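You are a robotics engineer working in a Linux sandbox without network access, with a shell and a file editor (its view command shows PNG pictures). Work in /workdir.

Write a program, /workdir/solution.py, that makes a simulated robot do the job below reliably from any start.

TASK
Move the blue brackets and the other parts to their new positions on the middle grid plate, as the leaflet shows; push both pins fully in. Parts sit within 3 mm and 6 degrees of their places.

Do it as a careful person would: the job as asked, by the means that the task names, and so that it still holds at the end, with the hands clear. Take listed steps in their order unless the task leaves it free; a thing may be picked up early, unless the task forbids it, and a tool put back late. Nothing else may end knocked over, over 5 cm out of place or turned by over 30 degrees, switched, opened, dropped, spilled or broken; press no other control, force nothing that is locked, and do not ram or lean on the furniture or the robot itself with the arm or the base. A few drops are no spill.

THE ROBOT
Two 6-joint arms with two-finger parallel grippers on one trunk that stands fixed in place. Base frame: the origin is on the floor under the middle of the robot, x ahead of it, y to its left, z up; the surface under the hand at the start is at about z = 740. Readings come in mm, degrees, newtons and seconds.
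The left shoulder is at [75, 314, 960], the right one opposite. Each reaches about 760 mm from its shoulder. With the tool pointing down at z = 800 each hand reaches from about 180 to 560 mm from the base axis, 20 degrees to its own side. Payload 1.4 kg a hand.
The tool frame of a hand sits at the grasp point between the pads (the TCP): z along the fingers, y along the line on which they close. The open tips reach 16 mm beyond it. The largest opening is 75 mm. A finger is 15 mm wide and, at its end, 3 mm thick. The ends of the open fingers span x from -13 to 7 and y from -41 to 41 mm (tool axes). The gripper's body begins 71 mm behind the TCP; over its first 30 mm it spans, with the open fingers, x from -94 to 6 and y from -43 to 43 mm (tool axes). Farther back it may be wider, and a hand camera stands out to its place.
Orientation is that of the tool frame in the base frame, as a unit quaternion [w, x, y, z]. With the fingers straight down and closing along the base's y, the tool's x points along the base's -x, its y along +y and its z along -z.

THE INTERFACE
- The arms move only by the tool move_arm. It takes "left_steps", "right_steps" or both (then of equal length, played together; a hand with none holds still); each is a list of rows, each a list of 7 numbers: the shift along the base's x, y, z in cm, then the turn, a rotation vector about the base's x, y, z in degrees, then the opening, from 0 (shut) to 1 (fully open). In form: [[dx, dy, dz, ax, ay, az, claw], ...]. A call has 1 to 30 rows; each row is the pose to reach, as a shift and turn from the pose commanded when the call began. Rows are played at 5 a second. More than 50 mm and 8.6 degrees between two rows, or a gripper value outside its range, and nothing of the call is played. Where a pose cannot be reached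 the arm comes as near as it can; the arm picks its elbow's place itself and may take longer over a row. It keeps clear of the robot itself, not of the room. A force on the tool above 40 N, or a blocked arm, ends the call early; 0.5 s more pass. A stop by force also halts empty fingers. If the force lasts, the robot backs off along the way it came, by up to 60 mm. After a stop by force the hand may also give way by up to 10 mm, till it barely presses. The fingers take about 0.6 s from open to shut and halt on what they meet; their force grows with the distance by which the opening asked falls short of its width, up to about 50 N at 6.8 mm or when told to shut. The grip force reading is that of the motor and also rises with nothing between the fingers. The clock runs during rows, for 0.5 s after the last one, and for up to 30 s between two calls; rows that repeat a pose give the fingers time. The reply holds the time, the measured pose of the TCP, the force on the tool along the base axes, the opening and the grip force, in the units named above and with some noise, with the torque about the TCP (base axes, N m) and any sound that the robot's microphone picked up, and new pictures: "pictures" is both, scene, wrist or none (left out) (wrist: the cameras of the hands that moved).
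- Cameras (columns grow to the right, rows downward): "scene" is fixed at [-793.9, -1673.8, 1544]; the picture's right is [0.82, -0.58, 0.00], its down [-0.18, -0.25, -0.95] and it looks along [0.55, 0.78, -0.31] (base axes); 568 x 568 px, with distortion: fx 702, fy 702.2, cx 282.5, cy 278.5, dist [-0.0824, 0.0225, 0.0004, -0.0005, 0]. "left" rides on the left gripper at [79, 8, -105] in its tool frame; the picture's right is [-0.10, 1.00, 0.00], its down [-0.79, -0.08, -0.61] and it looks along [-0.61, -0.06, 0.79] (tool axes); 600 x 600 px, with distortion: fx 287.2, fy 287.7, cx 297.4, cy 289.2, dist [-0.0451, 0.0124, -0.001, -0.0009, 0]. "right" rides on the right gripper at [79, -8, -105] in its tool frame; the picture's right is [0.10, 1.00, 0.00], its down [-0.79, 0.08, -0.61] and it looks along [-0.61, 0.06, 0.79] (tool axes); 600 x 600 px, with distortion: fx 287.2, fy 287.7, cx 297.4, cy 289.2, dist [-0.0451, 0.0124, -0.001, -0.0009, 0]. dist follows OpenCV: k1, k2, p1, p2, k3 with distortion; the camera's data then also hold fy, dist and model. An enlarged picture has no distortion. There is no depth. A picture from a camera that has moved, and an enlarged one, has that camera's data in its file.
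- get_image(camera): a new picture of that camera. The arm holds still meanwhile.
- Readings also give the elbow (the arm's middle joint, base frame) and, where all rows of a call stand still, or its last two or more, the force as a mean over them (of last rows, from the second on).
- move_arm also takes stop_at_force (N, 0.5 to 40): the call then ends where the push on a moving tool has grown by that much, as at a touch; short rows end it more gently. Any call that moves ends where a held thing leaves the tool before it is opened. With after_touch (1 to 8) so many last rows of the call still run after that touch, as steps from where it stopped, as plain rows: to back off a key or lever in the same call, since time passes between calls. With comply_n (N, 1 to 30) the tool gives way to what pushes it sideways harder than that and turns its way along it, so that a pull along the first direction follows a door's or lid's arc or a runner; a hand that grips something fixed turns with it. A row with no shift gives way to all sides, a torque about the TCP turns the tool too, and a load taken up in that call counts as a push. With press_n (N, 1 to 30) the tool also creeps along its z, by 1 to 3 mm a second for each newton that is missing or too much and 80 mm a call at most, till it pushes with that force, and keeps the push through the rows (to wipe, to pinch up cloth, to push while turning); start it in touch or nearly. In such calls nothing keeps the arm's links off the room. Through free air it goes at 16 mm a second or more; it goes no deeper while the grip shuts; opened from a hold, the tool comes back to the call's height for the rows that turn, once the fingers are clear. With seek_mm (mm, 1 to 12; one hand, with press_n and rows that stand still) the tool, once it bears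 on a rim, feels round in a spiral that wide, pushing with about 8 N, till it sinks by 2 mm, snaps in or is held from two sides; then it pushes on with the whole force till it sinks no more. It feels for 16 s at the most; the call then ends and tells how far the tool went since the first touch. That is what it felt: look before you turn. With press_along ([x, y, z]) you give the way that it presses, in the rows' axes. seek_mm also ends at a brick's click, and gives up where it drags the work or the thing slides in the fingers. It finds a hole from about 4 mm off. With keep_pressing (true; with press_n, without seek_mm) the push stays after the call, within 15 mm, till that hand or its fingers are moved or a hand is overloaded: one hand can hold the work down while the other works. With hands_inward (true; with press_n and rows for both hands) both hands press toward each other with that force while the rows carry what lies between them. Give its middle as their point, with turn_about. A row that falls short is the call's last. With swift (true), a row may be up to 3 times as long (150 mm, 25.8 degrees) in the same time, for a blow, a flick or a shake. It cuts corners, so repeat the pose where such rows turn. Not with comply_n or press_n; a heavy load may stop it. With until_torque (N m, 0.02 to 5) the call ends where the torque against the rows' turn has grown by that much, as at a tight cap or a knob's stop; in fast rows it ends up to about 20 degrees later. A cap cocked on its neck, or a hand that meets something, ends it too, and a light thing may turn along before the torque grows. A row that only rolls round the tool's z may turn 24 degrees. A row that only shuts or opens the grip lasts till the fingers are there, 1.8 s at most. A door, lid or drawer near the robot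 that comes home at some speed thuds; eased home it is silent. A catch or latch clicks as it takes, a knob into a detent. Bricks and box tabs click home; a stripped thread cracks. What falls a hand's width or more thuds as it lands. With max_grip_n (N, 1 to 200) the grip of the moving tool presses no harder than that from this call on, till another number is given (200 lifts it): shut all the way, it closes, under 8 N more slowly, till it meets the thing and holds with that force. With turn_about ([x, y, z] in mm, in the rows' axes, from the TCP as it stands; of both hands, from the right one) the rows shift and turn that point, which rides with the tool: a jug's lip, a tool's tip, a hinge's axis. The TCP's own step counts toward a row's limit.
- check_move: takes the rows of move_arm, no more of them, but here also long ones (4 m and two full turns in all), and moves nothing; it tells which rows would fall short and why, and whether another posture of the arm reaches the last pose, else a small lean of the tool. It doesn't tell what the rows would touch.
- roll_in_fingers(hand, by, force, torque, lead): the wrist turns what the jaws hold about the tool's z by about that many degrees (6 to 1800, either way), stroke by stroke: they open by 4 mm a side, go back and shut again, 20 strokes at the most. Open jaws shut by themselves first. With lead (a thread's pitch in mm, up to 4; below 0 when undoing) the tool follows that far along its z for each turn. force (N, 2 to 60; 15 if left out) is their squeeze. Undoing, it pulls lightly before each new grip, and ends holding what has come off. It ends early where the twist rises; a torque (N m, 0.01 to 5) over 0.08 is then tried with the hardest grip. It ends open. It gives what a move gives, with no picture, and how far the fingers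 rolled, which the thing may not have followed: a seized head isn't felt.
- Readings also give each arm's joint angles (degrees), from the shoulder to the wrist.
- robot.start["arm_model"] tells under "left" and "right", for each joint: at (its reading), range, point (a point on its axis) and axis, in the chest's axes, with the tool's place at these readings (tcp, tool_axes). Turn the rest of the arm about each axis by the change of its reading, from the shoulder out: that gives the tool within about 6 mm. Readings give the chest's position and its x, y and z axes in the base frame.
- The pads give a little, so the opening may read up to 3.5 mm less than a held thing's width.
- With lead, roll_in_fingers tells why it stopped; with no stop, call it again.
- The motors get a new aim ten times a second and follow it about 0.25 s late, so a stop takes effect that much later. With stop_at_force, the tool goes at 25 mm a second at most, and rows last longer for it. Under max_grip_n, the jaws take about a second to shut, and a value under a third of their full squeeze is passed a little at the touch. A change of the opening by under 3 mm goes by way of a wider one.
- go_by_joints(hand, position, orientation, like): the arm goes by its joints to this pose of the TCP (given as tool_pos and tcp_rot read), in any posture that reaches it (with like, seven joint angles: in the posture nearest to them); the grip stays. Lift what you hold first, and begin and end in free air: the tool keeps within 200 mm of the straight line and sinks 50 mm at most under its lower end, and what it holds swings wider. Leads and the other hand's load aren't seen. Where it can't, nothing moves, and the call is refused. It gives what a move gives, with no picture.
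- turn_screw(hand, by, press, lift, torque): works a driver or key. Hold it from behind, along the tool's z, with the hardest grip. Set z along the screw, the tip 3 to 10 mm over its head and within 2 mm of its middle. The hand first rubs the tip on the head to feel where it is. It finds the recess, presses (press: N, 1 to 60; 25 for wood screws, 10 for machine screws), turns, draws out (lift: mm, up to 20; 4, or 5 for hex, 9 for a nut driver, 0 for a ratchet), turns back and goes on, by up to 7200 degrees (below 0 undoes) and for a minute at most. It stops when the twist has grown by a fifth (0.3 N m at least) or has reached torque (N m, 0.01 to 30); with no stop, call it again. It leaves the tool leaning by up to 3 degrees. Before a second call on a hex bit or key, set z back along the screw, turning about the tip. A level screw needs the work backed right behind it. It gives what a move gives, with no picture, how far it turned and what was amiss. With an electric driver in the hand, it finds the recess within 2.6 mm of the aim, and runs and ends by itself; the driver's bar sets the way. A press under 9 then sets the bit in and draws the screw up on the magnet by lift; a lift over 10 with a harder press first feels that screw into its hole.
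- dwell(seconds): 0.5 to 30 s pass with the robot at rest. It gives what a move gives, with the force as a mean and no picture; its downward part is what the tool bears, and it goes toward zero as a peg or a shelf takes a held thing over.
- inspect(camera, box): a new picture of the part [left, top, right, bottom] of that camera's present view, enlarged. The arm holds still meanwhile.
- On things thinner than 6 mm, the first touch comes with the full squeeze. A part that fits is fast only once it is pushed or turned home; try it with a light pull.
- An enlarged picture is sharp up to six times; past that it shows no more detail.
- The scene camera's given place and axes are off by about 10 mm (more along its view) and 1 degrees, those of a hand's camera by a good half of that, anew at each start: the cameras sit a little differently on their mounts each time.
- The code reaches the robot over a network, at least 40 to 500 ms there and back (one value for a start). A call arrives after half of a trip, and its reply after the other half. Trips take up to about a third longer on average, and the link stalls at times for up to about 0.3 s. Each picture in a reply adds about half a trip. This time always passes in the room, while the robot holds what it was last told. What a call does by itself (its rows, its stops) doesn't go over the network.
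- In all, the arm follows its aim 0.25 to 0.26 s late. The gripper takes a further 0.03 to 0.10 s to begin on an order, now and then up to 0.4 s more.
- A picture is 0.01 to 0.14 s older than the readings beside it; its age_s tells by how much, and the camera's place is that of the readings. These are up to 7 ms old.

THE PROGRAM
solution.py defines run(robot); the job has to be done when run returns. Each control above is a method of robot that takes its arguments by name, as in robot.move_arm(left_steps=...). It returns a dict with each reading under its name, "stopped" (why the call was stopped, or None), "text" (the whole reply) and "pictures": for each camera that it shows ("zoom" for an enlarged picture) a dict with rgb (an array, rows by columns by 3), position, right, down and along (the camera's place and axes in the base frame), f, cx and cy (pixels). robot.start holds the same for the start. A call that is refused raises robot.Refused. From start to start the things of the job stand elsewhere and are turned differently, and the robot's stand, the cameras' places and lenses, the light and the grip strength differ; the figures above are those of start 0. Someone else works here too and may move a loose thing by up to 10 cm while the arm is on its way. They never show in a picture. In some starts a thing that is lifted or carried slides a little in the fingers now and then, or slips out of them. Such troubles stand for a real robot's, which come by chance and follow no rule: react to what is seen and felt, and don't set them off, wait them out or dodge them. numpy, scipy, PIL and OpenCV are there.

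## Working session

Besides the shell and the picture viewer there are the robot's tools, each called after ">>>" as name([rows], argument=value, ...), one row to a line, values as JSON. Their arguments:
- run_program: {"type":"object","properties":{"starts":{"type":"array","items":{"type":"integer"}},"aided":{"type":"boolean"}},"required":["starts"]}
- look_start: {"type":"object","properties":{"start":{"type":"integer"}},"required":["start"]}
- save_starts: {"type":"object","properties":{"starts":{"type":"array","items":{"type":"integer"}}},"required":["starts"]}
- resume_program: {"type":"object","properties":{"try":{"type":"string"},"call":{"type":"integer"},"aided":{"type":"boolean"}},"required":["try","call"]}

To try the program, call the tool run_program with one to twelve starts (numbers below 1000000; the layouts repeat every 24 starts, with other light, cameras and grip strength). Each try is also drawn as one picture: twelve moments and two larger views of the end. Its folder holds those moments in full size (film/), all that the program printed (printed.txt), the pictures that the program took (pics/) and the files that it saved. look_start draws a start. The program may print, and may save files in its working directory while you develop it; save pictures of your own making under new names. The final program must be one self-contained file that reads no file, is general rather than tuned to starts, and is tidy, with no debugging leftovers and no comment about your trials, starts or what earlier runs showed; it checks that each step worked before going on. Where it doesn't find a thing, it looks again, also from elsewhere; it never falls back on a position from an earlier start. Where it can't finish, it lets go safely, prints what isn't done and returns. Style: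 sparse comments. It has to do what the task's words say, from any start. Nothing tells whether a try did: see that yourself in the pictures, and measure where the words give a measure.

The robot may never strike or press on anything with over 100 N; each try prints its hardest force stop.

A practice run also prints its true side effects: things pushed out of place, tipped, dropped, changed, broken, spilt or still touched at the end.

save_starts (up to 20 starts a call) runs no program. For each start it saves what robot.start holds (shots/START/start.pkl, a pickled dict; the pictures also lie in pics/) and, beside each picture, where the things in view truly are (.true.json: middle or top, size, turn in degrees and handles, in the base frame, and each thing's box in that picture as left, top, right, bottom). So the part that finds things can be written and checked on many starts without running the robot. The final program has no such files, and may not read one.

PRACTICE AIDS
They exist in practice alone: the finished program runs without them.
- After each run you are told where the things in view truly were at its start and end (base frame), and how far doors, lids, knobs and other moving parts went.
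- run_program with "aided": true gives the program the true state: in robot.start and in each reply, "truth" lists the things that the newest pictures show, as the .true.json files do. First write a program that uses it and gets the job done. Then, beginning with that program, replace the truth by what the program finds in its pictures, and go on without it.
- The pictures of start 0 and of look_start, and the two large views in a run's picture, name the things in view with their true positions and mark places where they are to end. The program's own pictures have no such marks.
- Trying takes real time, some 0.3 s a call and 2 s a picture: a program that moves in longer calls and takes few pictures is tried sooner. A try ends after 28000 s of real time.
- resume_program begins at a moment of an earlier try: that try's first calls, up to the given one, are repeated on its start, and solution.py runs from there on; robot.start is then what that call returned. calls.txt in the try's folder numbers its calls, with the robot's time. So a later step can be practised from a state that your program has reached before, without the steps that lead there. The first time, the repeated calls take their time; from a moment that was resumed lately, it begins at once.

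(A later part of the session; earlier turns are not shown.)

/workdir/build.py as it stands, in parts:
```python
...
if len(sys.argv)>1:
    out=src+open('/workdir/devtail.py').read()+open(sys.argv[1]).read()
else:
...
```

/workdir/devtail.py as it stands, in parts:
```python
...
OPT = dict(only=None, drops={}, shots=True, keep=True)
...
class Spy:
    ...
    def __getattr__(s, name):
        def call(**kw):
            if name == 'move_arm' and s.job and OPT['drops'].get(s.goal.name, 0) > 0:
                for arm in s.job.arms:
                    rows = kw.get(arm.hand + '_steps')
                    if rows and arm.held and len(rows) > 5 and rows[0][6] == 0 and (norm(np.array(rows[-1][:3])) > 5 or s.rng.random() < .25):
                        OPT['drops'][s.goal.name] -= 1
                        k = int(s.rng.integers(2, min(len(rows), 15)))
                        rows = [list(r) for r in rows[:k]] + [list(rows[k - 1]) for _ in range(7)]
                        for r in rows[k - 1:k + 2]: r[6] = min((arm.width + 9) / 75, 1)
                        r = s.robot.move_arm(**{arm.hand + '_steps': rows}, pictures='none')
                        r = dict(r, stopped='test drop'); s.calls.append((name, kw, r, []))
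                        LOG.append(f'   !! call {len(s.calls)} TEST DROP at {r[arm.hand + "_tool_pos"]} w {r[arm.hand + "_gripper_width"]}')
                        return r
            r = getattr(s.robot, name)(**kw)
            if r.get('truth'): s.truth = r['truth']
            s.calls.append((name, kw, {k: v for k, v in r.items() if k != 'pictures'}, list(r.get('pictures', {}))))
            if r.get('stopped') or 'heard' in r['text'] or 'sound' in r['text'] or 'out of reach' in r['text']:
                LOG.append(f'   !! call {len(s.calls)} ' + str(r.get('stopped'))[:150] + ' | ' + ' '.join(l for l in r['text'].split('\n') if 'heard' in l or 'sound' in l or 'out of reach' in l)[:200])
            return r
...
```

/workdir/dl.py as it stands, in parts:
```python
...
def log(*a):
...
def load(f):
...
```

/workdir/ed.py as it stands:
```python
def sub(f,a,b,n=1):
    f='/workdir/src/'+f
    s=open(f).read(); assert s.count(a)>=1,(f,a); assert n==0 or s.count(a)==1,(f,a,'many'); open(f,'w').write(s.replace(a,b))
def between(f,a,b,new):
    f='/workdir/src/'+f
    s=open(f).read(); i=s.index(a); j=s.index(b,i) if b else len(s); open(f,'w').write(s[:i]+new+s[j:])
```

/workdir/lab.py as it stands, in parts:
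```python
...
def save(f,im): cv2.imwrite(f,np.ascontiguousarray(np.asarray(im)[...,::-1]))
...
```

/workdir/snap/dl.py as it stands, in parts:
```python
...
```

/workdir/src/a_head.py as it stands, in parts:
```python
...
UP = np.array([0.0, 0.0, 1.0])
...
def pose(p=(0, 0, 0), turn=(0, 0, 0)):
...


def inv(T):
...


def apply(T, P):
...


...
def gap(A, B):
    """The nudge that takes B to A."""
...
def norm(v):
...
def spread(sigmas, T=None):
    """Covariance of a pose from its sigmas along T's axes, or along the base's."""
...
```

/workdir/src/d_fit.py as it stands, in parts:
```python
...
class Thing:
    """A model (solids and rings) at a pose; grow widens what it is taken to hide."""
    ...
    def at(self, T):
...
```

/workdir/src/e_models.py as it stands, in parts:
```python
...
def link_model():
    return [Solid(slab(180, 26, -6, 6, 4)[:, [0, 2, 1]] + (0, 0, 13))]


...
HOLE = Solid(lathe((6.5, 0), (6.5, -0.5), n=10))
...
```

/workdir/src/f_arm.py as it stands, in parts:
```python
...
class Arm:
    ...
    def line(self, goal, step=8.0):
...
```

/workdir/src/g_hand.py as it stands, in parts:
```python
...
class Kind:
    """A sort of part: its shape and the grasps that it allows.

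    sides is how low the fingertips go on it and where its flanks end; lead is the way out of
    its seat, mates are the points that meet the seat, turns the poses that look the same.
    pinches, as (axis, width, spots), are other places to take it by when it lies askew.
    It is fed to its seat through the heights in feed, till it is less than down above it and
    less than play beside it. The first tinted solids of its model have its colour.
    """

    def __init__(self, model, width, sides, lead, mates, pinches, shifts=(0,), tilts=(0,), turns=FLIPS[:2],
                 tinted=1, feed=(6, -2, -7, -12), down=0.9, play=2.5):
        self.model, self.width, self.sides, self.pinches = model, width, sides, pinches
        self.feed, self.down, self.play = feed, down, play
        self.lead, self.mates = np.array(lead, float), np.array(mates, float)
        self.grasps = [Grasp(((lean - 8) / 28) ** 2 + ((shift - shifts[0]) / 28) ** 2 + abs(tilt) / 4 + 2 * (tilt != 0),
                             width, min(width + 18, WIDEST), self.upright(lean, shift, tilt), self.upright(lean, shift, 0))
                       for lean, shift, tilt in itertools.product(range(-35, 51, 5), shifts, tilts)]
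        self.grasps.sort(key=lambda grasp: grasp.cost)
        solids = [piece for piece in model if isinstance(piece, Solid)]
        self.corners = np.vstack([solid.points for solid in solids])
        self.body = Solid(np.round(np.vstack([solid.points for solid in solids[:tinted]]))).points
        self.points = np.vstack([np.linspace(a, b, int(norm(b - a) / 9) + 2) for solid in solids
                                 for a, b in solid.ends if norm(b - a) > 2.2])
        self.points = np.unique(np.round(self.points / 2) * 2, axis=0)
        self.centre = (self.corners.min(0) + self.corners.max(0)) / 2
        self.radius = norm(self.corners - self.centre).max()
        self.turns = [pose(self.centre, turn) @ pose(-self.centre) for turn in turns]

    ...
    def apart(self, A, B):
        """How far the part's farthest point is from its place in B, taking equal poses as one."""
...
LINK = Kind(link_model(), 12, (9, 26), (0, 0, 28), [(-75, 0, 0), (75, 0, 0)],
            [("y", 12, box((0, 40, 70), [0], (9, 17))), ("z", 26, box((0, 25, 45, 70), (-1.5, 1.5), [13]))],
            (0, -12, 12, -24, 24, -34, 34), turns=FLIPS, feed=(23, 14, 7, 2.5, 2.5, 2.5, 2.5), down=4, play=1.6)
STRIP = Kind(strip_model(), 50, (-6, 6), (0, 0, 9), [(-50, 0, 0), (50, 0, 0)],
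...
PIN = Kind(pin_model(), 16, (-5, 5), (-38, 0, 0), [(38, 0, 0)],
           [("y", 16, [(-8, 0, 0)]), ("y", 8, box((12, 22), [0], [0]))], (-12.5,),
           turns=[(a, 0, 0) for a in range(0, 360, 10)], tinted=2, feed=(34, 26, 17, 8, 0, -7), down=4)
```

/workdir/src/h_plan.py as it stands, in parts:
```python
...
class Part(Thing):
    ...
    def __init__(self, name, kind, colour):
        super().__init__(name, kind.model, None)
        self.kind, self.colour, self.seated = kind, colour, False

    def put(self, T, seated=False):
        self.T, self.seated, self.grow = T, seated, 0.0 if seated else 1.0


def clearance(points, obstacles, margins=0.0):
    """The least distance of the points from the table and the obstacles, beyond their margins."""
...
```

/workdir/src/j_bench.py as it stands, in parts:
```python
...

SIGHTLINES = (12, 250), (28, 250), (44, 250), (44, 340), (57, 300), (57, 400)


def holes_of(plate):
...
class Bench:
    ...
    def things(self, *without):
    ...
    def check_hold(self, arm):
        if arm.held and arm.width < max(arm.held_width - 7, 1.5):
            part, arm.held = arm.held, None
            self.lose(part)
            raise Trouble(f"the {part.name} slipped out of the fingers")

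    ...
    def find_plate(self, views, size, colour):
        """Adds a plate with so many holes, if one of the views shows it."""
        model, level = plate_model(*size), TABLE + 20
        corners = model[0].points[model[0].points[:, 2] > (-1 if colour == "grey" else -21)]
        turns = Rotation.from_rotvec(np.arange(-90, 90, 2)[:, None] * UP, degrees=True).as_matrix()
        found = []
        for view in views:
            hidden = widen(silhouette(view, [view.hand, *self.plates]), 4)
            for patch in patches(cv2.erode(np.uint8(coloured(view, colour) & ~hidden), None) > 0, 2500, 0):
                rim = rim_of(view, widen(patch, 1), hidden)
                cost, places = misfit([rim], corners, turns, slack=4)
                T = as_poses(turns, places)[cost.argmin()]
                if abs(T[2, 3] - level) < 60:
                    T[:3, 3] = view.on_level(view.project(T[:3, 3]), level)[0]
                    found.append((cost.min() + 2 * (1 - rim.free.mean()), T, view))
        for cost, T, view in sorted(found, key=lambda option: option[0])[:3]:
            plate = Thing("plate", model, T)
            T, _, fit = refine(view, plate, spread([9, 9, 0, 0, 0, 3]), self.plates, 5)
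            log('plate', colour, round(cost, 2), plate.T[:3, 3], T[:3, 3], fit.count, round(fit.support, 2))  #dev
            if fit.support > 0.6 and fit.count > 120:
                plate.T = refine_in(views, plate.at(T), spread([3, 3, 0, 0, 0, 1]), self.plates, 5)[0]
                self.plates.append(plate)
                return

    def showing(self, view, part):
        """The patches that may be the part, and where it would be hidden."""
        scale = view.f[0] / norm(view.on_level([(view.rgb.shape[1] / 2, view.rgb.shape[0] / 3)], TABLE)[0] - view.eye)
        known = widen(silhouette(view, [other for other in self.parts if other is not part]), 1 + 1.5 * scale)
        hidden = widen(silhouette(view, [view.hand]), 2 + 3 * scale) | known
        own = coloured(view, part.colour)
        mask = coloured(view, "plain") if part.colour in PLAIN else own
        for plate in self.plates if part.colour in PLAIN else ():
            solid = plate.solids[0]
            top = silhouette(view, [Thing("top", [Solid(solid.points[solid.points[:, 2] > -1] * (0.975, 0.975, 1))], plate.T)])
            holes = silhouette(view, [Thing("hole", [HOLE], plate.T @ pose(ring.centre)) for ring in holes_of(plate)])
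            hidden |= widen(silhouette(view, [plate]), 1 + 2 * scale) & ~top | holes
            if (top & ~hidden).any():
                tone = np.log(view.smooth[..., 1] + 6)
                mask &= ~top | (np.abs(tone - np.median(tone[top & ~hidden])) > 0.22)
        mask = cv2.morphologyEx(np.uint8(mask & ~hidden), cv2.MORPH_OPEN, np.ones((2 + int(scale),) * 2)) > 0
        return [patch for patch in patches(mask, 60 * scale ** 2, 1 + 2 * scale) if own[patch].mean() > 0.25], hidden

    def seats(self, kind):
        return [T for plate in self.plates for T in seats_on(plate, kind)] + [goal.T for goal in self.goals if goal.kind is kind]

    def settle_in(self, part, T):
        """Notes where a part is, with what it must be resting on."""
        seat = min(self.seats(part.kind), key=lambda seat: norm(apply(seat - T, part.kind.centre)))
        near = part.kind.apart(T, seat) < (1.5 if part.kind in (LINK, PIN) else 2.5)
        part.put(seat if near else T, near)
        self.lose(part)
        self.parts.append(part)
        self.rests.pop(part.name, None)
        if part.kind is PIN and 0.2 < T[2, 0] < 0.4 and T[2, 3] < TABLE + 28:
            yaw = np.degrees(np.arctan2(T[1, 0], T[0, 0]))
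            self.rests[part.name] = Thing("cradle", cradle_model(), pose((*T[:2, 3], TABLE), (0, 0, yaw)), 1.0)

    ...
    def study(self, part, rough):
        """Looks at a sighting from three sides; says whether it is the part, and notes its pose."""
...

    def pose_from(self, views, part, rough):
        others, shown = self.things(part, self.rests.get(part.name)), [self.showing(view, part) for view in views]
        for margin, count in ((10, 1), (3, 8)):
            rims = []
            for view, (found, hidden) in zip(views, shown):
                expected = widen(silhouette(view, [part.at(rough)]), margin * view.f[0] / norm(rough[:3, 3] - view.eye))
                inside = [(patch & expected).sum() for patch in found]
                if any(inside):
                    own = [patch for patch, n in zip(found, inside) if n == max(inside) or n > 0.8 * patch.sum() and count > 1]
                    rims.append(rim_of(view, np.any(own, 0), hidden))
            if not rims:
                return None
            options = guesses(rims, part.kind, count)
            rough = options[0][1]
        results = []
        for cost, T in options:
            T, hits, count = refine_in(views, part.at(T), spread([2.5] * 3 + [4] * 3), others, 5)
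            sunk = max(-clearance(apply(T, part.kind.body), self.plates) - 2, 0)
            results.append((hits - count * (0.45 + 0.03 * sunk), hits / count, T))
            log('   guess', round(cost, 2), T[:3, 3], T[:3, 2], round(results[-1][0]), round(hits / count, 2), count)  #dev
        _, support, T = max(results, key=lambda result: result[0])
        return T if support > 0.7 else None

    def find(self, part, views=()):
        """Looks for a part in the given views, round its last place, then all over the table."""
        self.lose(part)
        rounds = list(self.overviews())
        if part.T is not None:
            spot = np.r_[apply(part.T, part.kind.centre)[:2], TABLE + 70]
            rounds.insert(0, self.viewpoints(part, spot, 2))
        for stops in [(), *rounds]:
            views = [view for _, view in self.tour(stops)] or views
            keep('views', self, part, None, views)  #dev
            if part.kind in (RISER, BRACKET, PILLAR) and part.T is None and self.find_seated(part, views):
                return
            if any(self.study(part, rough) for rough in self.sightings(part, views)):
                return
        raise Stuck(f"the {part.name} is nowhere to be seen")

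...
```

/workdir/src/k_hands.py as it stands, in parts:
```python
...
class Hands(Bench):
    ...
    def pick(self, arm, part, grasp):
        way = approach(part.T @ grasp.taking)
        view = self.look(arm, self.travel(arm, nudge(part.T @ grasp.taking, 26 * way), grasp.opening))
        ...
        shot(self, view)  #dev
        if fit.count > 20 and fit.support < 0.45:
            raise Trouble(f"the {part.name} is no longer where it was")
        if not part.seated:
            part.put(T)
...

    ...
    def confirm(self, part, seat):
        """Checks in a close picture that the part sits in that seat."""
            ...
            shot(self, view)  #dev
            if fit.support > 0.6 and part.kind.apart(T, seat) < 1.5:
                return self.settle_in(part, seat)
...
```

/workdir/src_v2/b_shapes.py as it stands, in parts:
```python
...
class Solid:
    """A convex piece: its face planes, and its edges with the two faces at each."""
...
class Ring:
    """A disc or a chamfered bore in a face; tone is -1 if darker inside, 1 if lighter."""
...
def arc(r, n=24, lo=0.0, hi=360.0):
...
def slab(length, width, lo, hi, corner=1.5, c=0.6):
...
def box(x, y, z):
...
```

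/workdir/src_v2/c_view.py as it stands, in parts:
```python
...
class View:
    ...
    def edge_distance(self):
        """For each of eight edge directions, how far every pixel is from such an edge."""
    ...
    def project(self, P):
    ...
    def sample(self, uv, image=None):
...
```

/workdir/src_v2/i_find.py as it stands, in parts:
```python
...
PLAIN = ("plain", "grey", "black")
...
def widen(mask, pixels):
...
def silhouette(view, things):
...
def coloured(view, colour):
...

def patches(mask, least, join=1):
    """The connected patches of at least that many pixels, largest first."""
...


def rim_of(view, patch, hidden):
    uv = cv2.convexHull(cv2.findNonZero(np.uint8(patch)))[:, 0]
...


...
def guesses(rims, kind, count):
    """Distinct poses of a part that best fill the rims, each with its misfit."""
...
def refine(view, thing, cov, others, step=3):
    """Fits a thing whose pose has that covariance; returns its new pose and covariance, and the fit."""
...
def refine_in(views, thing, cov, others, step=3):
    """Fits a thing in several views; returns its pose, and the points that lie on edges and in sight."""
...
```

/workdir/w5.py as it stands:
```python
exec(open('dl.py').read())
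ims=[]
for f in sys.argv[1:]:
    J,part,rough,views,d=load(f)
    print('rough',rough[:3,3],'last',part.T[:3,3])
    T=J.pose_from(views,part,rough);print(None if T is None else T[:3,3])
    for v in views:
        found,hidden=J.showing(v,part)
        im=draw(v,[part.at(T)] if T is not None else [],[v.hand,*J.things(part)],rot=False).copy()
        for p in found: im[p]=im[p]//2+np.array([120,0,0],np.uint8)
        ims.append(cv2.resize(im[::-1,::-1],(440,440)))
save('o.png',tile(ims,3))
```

View /workdir/o.png

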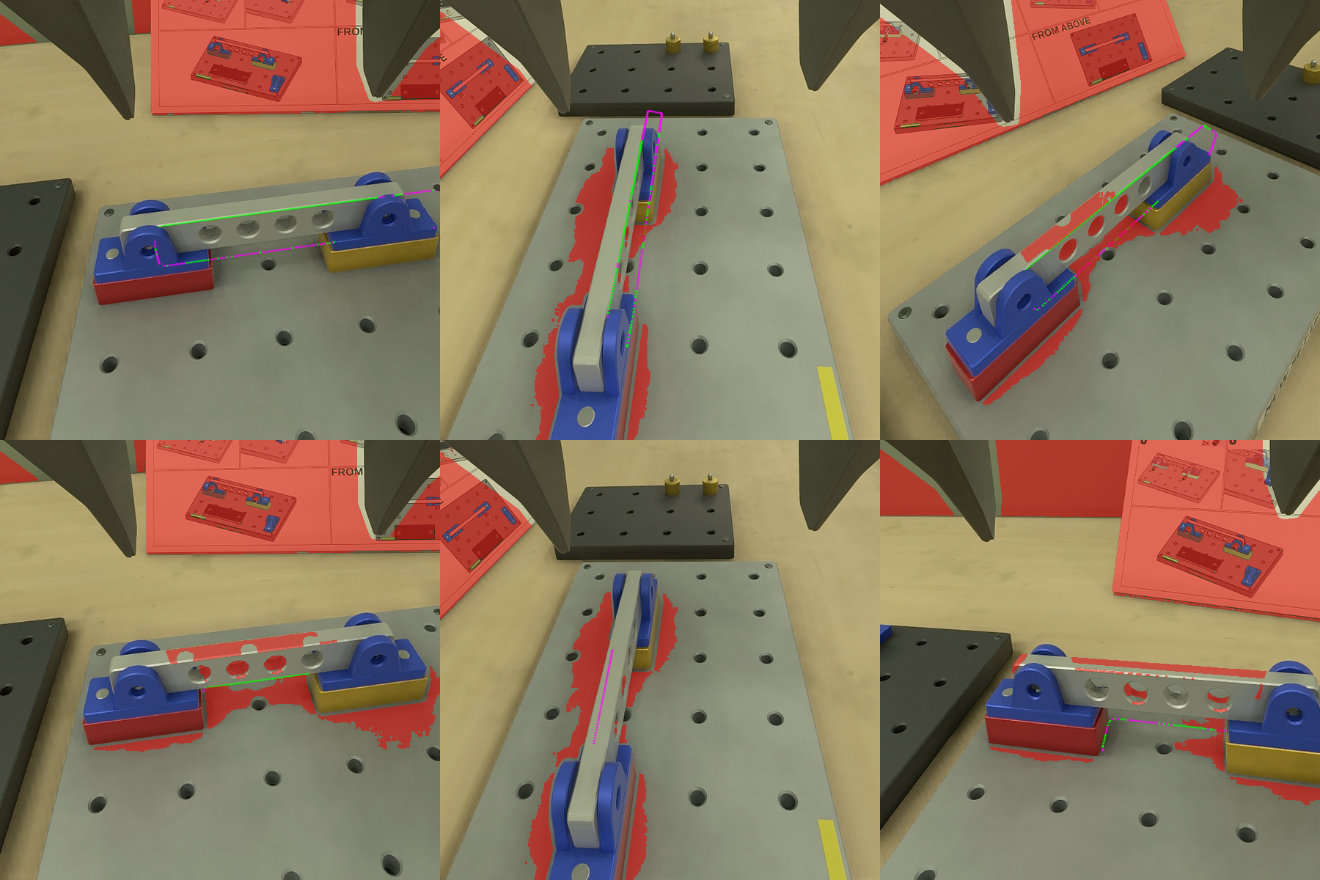

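```bash
cd /workdir; cat > w6.py <<'E'
exec(open('dl.py').read())
J,part,seat,views,d=load('runs/018_start17/k033_study.pkl')
v=views[0];T=refine(v,part.at(J.goals[4].T),spread([2,2,1,1,1,1]),J.things(part),3)[0];print(gap(T,J.goals[4].T))
side=np.sign(apply(inv(T),v.eye)[1]);k=6
X,Z=np.meshgrid(np.arange(-100,100,1/k),np.arange(33,-7,-1/k))
P=apply(T,np.stack([X,np.full_like(X,6*side),Z],-1).reshape(-1,3))
im=v.sample(v.project(P).reshape(*X.shape,2)).astype(np.uint8).copy()
for x in range(-100,100,10): cv2.line(im,((x+100)*k,0),((x+100)*k,14 if x%50 else 30),(255,0,0),1)
for x in (-37.5,-12.5,12.5,37.5):
    for a in arc(7.5,12): cv2.circle(im,(int((x+100+a[0])*k),int((20+a[1])*k)),1,(255,0,255),-1)
save('o.png',im)
E
python3 w6.py
```

```text
[-0.22  1.87  0.29 -0.14 -1.06  0.3 ]
```

View /workdir/o.png

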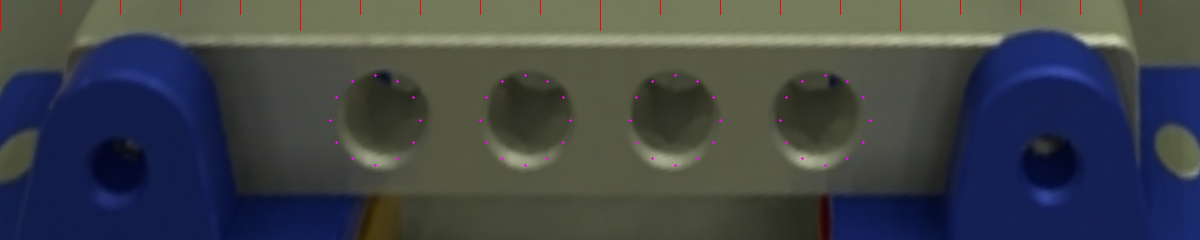

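```bash
cd /workdir; python3 - <<'E'
from ed import *
sub('e_models.py','''    return [Solid(slab(180, 26, -6, 6, 4)[:, [0, 2, 1]] + (0, 0, 13))]
''','''    return [Solid(slab(180, 26, -6, 6, 4)[:, [0, 2, 1]] + (0, 0, 13)),
            *(Ring((x, 6 * side, 13), 7, 0, 1.2, (0, side, 0)) for x in (-36, -12, 12, 36) for side in (-1, 1))]
''')
between('j_bench.py','        own = coloured(view, part.colour)','    def seats(','''        own = coloured(view, part.colour)
        mask, tops = coloured(view, "plain") if part.colour in PLAIN else own, np.zeros_like(own)
        for plate in self.plates if part.colour in PLAIN else ():
            solid = plate.solids[0]
            top = silhouette(view, [Thing("top", [Solid(solid.points[solid.points[:, 2] > -1] * (0.975, 0.975, 1))], plate.T)])
            holes = silhouette(view, [Thing("hole", [HOLE], plate.T @ pose(ring.centre)) for ring in holes_of(plate)])
            hidden |= widen(silhouette(view, [plate]), 1 + 2 * scale) & ~top | holes
            tops |= top
        # On a plate a plain part may have the plate's own tone, so there its edges stand for it.
        edges = widen((view.edge_distance.min(0) == 0) & tops & ~hidden & ~widen(~mask, 2), 1)
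        mask = edges | (cv2.morphologyEx(np.uint8(mask & ~hidden & ~tops), cv2.MORPH_OPEN, np.ones((2 + int(scale),) * 2)) > 0)
        return [patch for patch in patches(mask, 60 * scale ** 2, 1 + 2 * scale) if own[patch].mean() > 0.25], hidden

''')
E
python3 w5.py runs/018_start17/k033_study.pkl runs/018_start17/k035_study.pkl; python3 - <<'E'
exec(open('dl.py').read())
for f in ['018_start17/k030','018_start17/k031']+[x[5:-12] for x in sorted(glob.glob('runs/01[48]_start1[349]/k*confirm.pkl'))]:
    d=pickle.load(open(f'runs/{f}_confirm.pkl','rb'))
    if d['part']!='link': continue
    J,part,seat,views,d=load(f'runs/{f}_confirm.pkl')
    T,_,fit=refine(views[0],part.at(seat),spread([2,.7,.5,.5,.3,.5],seat),J.things(part),4);print(f,fit.count,round(fit.support,2),gap(T,seat),[t['middle'] for t in d['truth'] or [] if 'link' in t['name']])
E
```

```text
rough [516.09 110.95 837.65] last [541.97  69.45 789.  ]
   guess 0.06 [547.26  38.34 799.44] [ 0.22  0.01 -0.97] 40 0.56 380
   guess 0.07 [571.67  45.88 778.01] [-0.85 -0.05 -0.52] -121 0.3 427
   guess 0.07 [537.89  69.83 804.17] [ 0.5   0.01 -0.86] 105 0.8 296
   guess 0.07 [547.9   42.78 771.9 ] [ 1.   -0.08  0.02] -76 0.34 436
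   guess 0.07 [555.93  57.42 757.74] [0.25 0.07 0.96] -138 0.33 386
   guess 0.07 [542.61  79.22 789.43] [ 0.84  0.02 -0.54] -9 0.43 425
   guess 0.07 [557.77  39.85 788.8 ] [-0.32  0.12 -0.94] -122 0.38 398
   guess 0.07 [541.98  42.8  778.37] [0.98 0.18 0.  ] -50 0.34 474
[537.89  69.83 804.17]
rough [506.02  82.02 847.05] last [535.86  49.74 788.51]
   guess 0.46 [539.92  71.12 788.81] [0.95 0.27 0.17] -26 0.41 695
   guess 0.48 [544.33  72.85 780.94] [ 0.58 -0.05  0.81] -59 0.43 666
   guess 0.52 [549.62  71.74 806.78] [-0.05  0.3  -0.95] -34 0.47 615
   guess 0.54 [566.89  93.75 793.3 ] [-0.83 -0.03 -0.56] -51 0.35 523
   guess 0.54 [545.31  95.34 783.96] [0.04 0.01 1.  ] 50 0.55 503
   guess 0.57 [541.08  65.86 800.85] [ 0.43  0.3  -0.85] 7 0.48 440
   guess 0.57 [548.9   61.13 785.28] [0.85 0.53 0.02] -232 0.32 653
   guess 0.57 [568.94  94.11 787.36] [-0.99 -0.03 -0.11] -16 0.42 554
NoneTraceback (most recent call last):
  File "<stdin>", line 6, in <module>
KeyError: 'middle'
```

View /workdir/o.png

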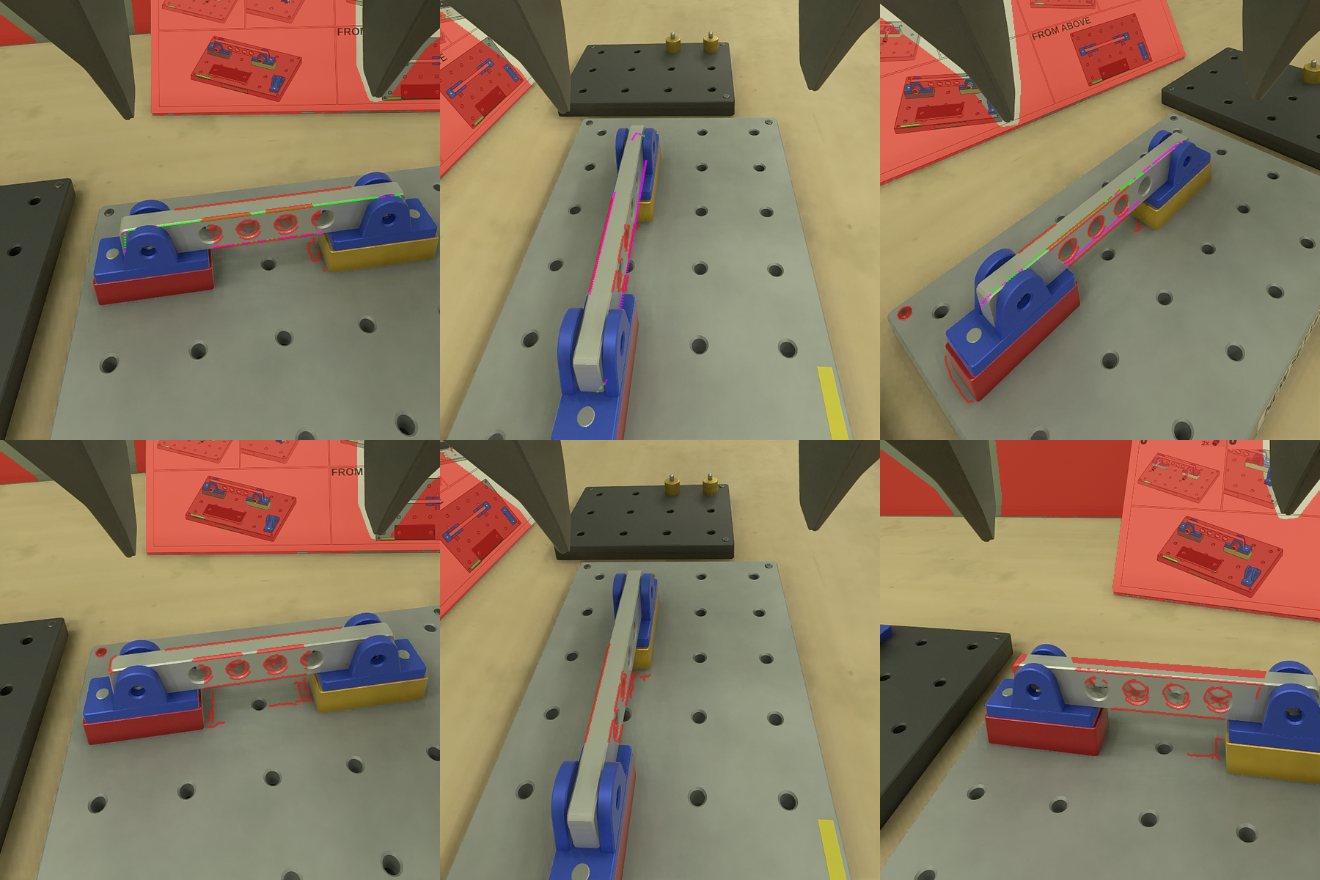

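```bash
cd /workdir; python3 - <<'E'
from ed import *
between('i_find.py','def patches(','def rim_of','''def patches(mask, least, glue=False):
    """The patches of at least that many pixels that are connected by mask or glue, largest first."""
    count, labels = cv2.connectedComponents(np.uint8(mask | glue))
    sizes = np.bincount(labels[mask], minlength=count)
    return [mask & (labels == k) for k in np.argsort(-sizes)[:12] if sizes[k] >= least]


''')
sub('j_bench.py','> 0, 2500, 0):','> 0, 2500):')
between('j_bench.py','        own = coloured(view, part.colour)','    def seats(','''        own = coloured(view, part.colour)
        mask, tops = coloured(view, "plain") if part.colour in PLAIN else own, np.zeros_like(own)
        for plate in self.plates if part.colour in PLAIN else ():
            corners = box(*plate.solids[0].points[:, :2].max(0)[:, None] * (-1, 1), [0])
            spots = [*(ring.centre for ring in holes_of(plate)), *(corners - 9 * np.sign(corners))]
            top = silhouette(view, [Thing("top", [Solid(np.vstack([corners, corners - UP]) * 0.975)], plate.T)])
            hidden |= widen(silhouette(view, [plate]), 1 + 2 * scale) & ~top
            hidden |= silhouette(view, [Thing("hole", [HOLE], plate.T @ pose(spot)) for spot in spots])
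            tops |= top
        # On a plate a plain part may have the plate's own tone, so there its edges stand for it.
        edges = widen((view.edge_distance.min(0) == 0) & tops & ~hidden & ~widen(~mask | known, 1 + 3 * scale), 1)
        mask = edges | (cv2.morphologyEx(np.uint8(mask & ~hidden & ~tops), cv2.MORPH_OPEN, np.ones((2 + int(scale),) * 2)) > 0)
        glue = widen(mask, 1 + 2 * scale) | widen(edges, 9 * scale)
        return [patch for patch in patches(mask, 60 * scale ** 2, glue) if own[patch].mean() > 0.25], hidden

''')
between('j_bench.py','    def pose_from(','    def find(','''    def fillings(self, views, part, rough):
        """Poses in which the part fills its patches of colour near the rough pose."""
        options, shown = [], [self.showing(view, part) for view in views]
        for margin, count in ((10, 1), (3, 8)):
            rims = []
            for view, (found, hidden) in zip(views, shown):
                expected = widen(silhouette(view, [part.at(rough)]), margin * view.f[0] / norm(rough[:3, 3] - view.eye))
                inside = [(patch & expected).sum() for patch in found]
                if any(inside):
                    own = [patch for patch, n in zip(found, inside) if n == max(inside) or n > 0.8 * patch.sum() and count > 1]
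                    rims.append(rim_of(view, np.any(own, 0), hidden))
            if rims:
                options = guesses(rims, part.kind, count)
                rough = options[0][1]
        return [T for _, T in options]

    def pose_from(self, views, part, rough):
        """The pose that the edges in the views bear out best, if one does; the search widens while none does."""
        others, centre, results = self.things(part, self.rests.get(part.name)), pose(part.kind.centre), []

        def judge(T, sigmas):
            T, hits, count = refine_in(views, part.at(T), spread(sigmas, T), others, 5)
            sunk = max(-clearance(apply(T, part.kind.body), self.plates) - 2, 0)
            results.append((hits - count * (0.45 + 0.03 * sunk), hits / count, T))
            log('   guess', T[:3, 3], T[:3, 2], round(results[-1][0]), round(hits / count, 2), count)  #dev

        for T in (rough, *self.fillings(views, part, rough)):
            judge(T, [2.5, 2.5, 2.5, 4, 4, 4])
        for _ in range(3):
            score, support, T = max(results, key=lambda result: result[0])
            if support > 0.9:
                break
            for roll in range(0, 180, 30):
                judge(T @ centre @ pose(turn=(roll, 0, 0)) @ inv(centre), [part.kind.radius / 7, 5, 5, 10, 3, 3])
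        score, support, T = max(results, key=lambda result: result[0])
        return T if support > 0.8 and score > 40 else None

''')
sub('j_bench.py','''        if part.T is not None:
            spot =''','''        if part.T is not None:
            if not part.fell and self.study(part, part.T):
                return
            spot =''')
sub('j_bench.py','''            part, arm.held = arm.held, None
''','''            part, arm.held, part.fell = arm.held, None, True
''')
sub('h_plan.py','''        self.kind, self.colour, self.seated = kind, colour, False
''','''        self.kind, self.colour, self.seated, self.fell = kind, colour, False, False
''')
sub('h_plan.py','''        self.T, self.seated, self.grow = T, seated, 0.0 if seated else 1.0
''','''        self.T, self.seated, self.fell, self.grow = T, seated, False, 0.0 if seated else 1.0
''')
E
time python3 w5.py runs/018_start17/k033_study.pkl runs/018_start17/k035_study.pkl; python3 - <<'E'
exec(open('dl.py').read())
for f in ['018_start17/k030','018_start17/k031']+[x[5:-12] for x in sorted(glob.glob('runs/01[48]_start1[349]/k*confirm.pkl'))]:
    d=pickle.load(open(f'runs/{f}_confirm.pkl','rb'))
    if d['part']!='link': continue
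    J,part,seat,views,d=load(f'runs/{f}_confirm.pkl')
    T,_,fit=refine(views[0],part.at(seat),spread([2,.7,.5,.5,.3,.5],seat),J.things(part),4);print(f,fit.count,round(fit.support,2),gap(T,seat),[list(t.values())[1:3] for t in d['truth'] or [] if 'link' in t['name']])
E
cat o1.txt
```

```text
rough [516.09 110.95 837.65] last [541.97  69.45 789.  ]
   guess [513.26 112.54 841.41] [-0.32 -0.88  0.35] -37 0.39 623
   guess [567.87  74.93 762.3 ] [-0.32 -0.73  0.6 ] -288 0.37 322
   guess [551.56  50.6  786.8 ] [ 0.01  0.7  -0.71] -458 0.28 420
   guess [565.69  55.71 775.3 ] [-0.97 -0.09 -0.24] -322 0.36 465
   guess [574.22  65.88 775.73] [-0.85 -0.52  0.08] -165 0.39 485
   guess [543.43  60.31 762.26] [ 0.76 -0.22  0.61] -424 0.32 398
   guess [571.65  48.48 788.05] [-0.4   0.19 -0.9 ] -97 0.43 471
   guess [550.12  76.77 758.6 ] [ 0.5  -0.64  0.59] -531 0.27 312
   guess [571.64  49.76 769.43] [-0.8  -0.31  0.51] -97 0.36 360
   guess [512.44 107.26 833.95] [-0.44 -0.88  0.16] -64 0.35 655
   guess [520.07 113.72 837.34] [-0.81 -0.54 -0.2 ] -97 0.29 613
   guess [529.62  97.47 837.18] [-0.76 -0.38 -0.53] -86 0.32 676
   guess [521.73  89.88 845.61] [-0.77 -0.07 -0.64] -113 0.3 740
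   guess [530.49  67.25 830.4 ] [-0.35  0.62 -0.71] -144 0.41 637
   guess [520.72  70.03 829.7 ] [-0.1   0.87 -0.48] -180 0.34 615
   guess [512.44 107.26 833.95] [-0.44 -0.88  0.16] -64 0.35 655
   guess [520.07 113.72 837.34] [-0.81 -0.54 -0.2 ] -97 0.29 613
   guess [529.62  97.47 837.18] [-0.76 -0.38 -0.53] -86 0.32 676
   guess [521.73  89.88 845.61] [-0.77 -0.07 -0.64] -113 0.3 740
   guess [530.49  67.25 830.4 ] [-0.35  0.62 -0.71] -144 0.41 637
   guess [520.72  70.03 829.7 ] [-0.1   0.87 -0.48] -180 0.34 615
   guess [512.44 107.26 833.95] [-0.44 -0.88  0.16] -64 0.35 655
   guess [520.07 113.72 837.34] [-0.81 -0.54 -0.2 ] -97 0.29 613
   guess [529.62  97.47 837.18] [-0.76 -0.38 -0.53] -86 0.32 676
   guess [521.73  89.88 845.61] [-0.77 -0.07 -0.64] -113 0.3 740
   guess [530.49  67.25 830.4 ] [-0.35  0.62 -0.71] -144 0.41 637
   guess [520.72  70.03 829.7 ] [-0.1   0.87 -0.48] -180 0.34 615
None
rough [506.02  82.02 847.05] last [535.86  49.74 788.51]
   guess [508.65  83.18 848.8 ] [ 0.24  0.92 -0.32] -135 0.26 705
   guess [559.43  47.89 781.74] [ 0.3   0.69 -0.65] -276 0.34 382
   guess [565.91  54.38 790.36] [-0.07  0.56 -0.83] -250 0.37 491
   guess [554.63  57.43 770.94] [ 0.58 -0.1   0.81] -123 0.42 506
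   guess [551.85  56.69 774.66] [0.85 0.33 0.42] -186 0.38 513
   guess [558.54  61.51 779.31] [-0.57  0.58 -0.58] -626 0.3 410
   guess [550.46  48.89 782.47] [ 0.72  0.54 -0.43] -120 0.37 382
   guess [556.13  69.7  781.47] [-0.87  0.26 -0.43] -622 0.32 436
   guess [558.09  74.5  774.73] [-0.92 -0.29 -0.26] -572 0.3 410
   guess [544.01  42.11 790.24] [ 0.77  0.42 -0.49] -76 0.44 399
   guess [559.4   23.92 784.58] [ 0.38  0.37 -0.85] -32 0.48 306
   guess [565.73  44.73 792.05] [-0.01  0.41 -0.91] -87 0.39 476
   guess [567.69  52.59 794.15] [-0.59  0.07 -0.81] -62 0.46 518
   guess [560.56  73.26 788.72] [-0.84 -0.18 -0.51] -187 0.38 609
   guess [565.    56.56 781.3 ] [-0.91 -0.4  -0.14] -154 0.41 562
   guess [549.98  21.78 792.6 ] [ 0.46  0.21 -0.86] -28 0.46 333
   guess [552.3   47.26 805.75] [-0.04  0.24 -0.97] 12 0.47 524
   guess [580.54  19.34 781.45] [-0.5   0.05 -0.87] -127 0.38 442
   guess [565.2   47.92 798.1 ] [-0.76 -0.06 -0.65] -62 0.37 555
   guess [555.63  73.36 792.52] [-0.93 -0.18 -0.33] -49 0.42 663
   guess [567.71  47.82 775.84] [-0.82 -0.3   0.48] -61 0.43 398
   guess [541.4   71.33 815.47] [ 0.01  0.   -1.  ] 326 0.99 604
   guess [565.05  45.83 797.32] [-0.58  0.04 -0.81] -104 0.41 537
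   guess [558.    50.11 803.55] [-0.59  0.03 -0.81] 0 0.45 587
   guess [542.32  75.23 802.34] [-0.97 -0.24  0.05] 59 0.53 725
   guess [564.66  46.92 776.99] [-0.82 -0.26  0.52] -17 0.45 396
   guess [560.98  70.25 797.1 ] [-0.54 -0.36  0.76] 13 0.48 492
[541.4   71.33 815.47]
018_start17/k030 302 1.0 [-0.32  1.77  0.16 -0.03 -0.68  0.39] [[[544.0, 66.0, 802.0], [180.0, 12.0, 26.0]]]
018_start17/k031 279 0.99 [-0.13  1.43 -0.19 -0.15 -0.41  0.44] [[[544.0, 66.0, 802.0], [180.0, 12.0, 26.0]]]
014_start13/k022 302 0.99 [ 0.06  0.24  0.3   0.01 -0.66 -0.04] [[[545.0, 65.0, 802.0], [180.0, 12.0, 26.0]]]
014_start14/k022 308 0.99 [ 0.64  0.57  0.35  0.05 -0.66 -0.04] [[[546.0, 65.0, 802.0], [180.0, 12.0, 26.0]]]
018_start19/k029 299 0.99 [ 0.27  2.05  0.16  0.13 -0.59 -0.08] [[[545.0, 67.0, 802.0], [180.0, 12.0, 26.0]]]
018_start19/k030 280 1.0 [ 0.22  1.37  0.07 -0.12 -0.34 -0.15] [[[545.0, 67.0, 802.0], [180.0, 12.0, 26.0]]]
10 red riser any 6s [ 576.8 -119.7  758.4] x [-1. -0.  0.] z [-0.   0.9 -0.4] c5.2 w20
real	0m38.573s
user	0m47.582s
sys	0m0.901s
```

```bash
cd /workdir; python3 - <<'E'
from ed import *
between('j_bench.py','    def pose_from(','    def find(','''    def pose_from(self, views, part, rough):
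        """The pose that the edges in the views bear out best, if one does; the search widens while none does."""
        others, centre = self.things(part, self.rests.get(part.name)), pose(part.kind.centre)
        close, wide = [2.5, 2.5, 2.5, 4, 4, 4], [part.kind.radius / 7, 5, 5, 10, 3, 3]

        def judge(T, sigmas):
            T, hits, count = refine_in(views, part.at(T), spread(sigmas, T), others, 5)
            sunk = max(-clearance(apply(T, part.kind.body), self.plates) - 2, 0)
            log('   guess', T[:3, 3], T[:3, 2], round(hits - count * (0.45 + 0.03 * sunk)), round(hits / count, 2), count)  #dev
            return Verdict(hits - count * (0.45 + 0.03 * sunk), hits / count, T)

        def ranked(verdicts):
            return sorted(verdicts, key=lambda verdict: -verdict.score)

        seeds = ranked(judge(T, close) for T in self.fillings(views, part, rough))
        verdicts = ranked([*seeds, judge(rough, close), *(
            judge(goal.T, wide) for goal in self.goals
            if goal.kind is part.kind and norm(gap(goal.T, rough)[:2]) < part.kind.radius + 20)])
        for seed in seeds[:3]:
            if verdicts[0].support < 0.9:
                rolled = [seed.T @ centre @ pose(turn=(roll, 0, 0)) @ inv(centre) for roll in range(0, 180, 30)]
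                verdicts = ranked(verdicts + [judge(T, wide) for T in rolled])
        return verdicts[0].T if verdicts[0].support > 0.8 and verdicts[0].score > 40 else None

''')
sub('j_bench.py','''(57, 400)
''','''(57, 400)
Verdict = namedtuple("Verdict", "score support T")
''')
sub('j_bench.py','< (1.5 if part.kind in (LINK, PIN) else 2.5)','< part.kind.snug')
sub('k_hands.py','part.kind.apart(T, seat) < 1.5','part.kind.apart(T, seat) < part.kind.snug')
sub('g_hand.py','down=0.9, play=2.5):','down=0.9, play=2.5, snug=2.0):')
sub('g_hand.py','self.feed, self.down, self.play = feed, down, play','self.feed, self.down, self.play, self.snug = feed, down, play, snug')
sub('g_hand.py','down=4, play=1.6)','down=4, play=1.6, snug=2.8)')
sub('g_hand.py','8, 0, -7), down=4)','8, 0, -7), down=4, snug=1.5)')
sub('g_hand.py','''less than play beside it. The first tinted solids of its model have its colour.''','''less than play beside it; let go, it must lie within snug. Its first tinted solids have its colour.''')
sub('k_hands.py','if fit.count > 20 and fit.support < 0.45:','if fit.count > 20 and fit.support < 0.6:')
s=open('devtail.py').read()
s=s.replace("k = int(s.rng.integers(2, min(len(rows), 15)))","k = int(s.rng.integers(max(2, int(OPT.get('late', 0) * min(len(rows), 23))), min(len(rows), 23)))")
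open('devtail.py','w').write(s)
E
python3 w5.py runs/018_start17/k033_study.pkl | tail -3; grep -h "   there" runs/01[4-8]*/log.txt | awk '{print $3}' | sort -n | head -12 | tr '\n' ' '; cat o1.txt; cat > opt.py <<'E'
OPT.update(drops={'link': 2, 'first pin': 1, 'second pin': 1, 'strip': 2}, late=0.55)
E
python3 build.py opt.py
```

```text
   guess [513.26 112.54 841.41] [-0.32 -0.88  0.35] -37 0.39 623
   guess [541.71  71.17 789.42] [-0.01 -0.    1.  ] 330 1.0 604
[541.71  71.17 789.42]
0.43 0.83 0.83 0.84 0.86 0.88 0.88 0.88 0.88 0.89 0.91 0.91 10 red riser any 6s [ 576.8 -119.7  758.4] x [-1. -0.  0.] z [-0.   0.9 -0.4] c5.2 w20
1837 lines
```

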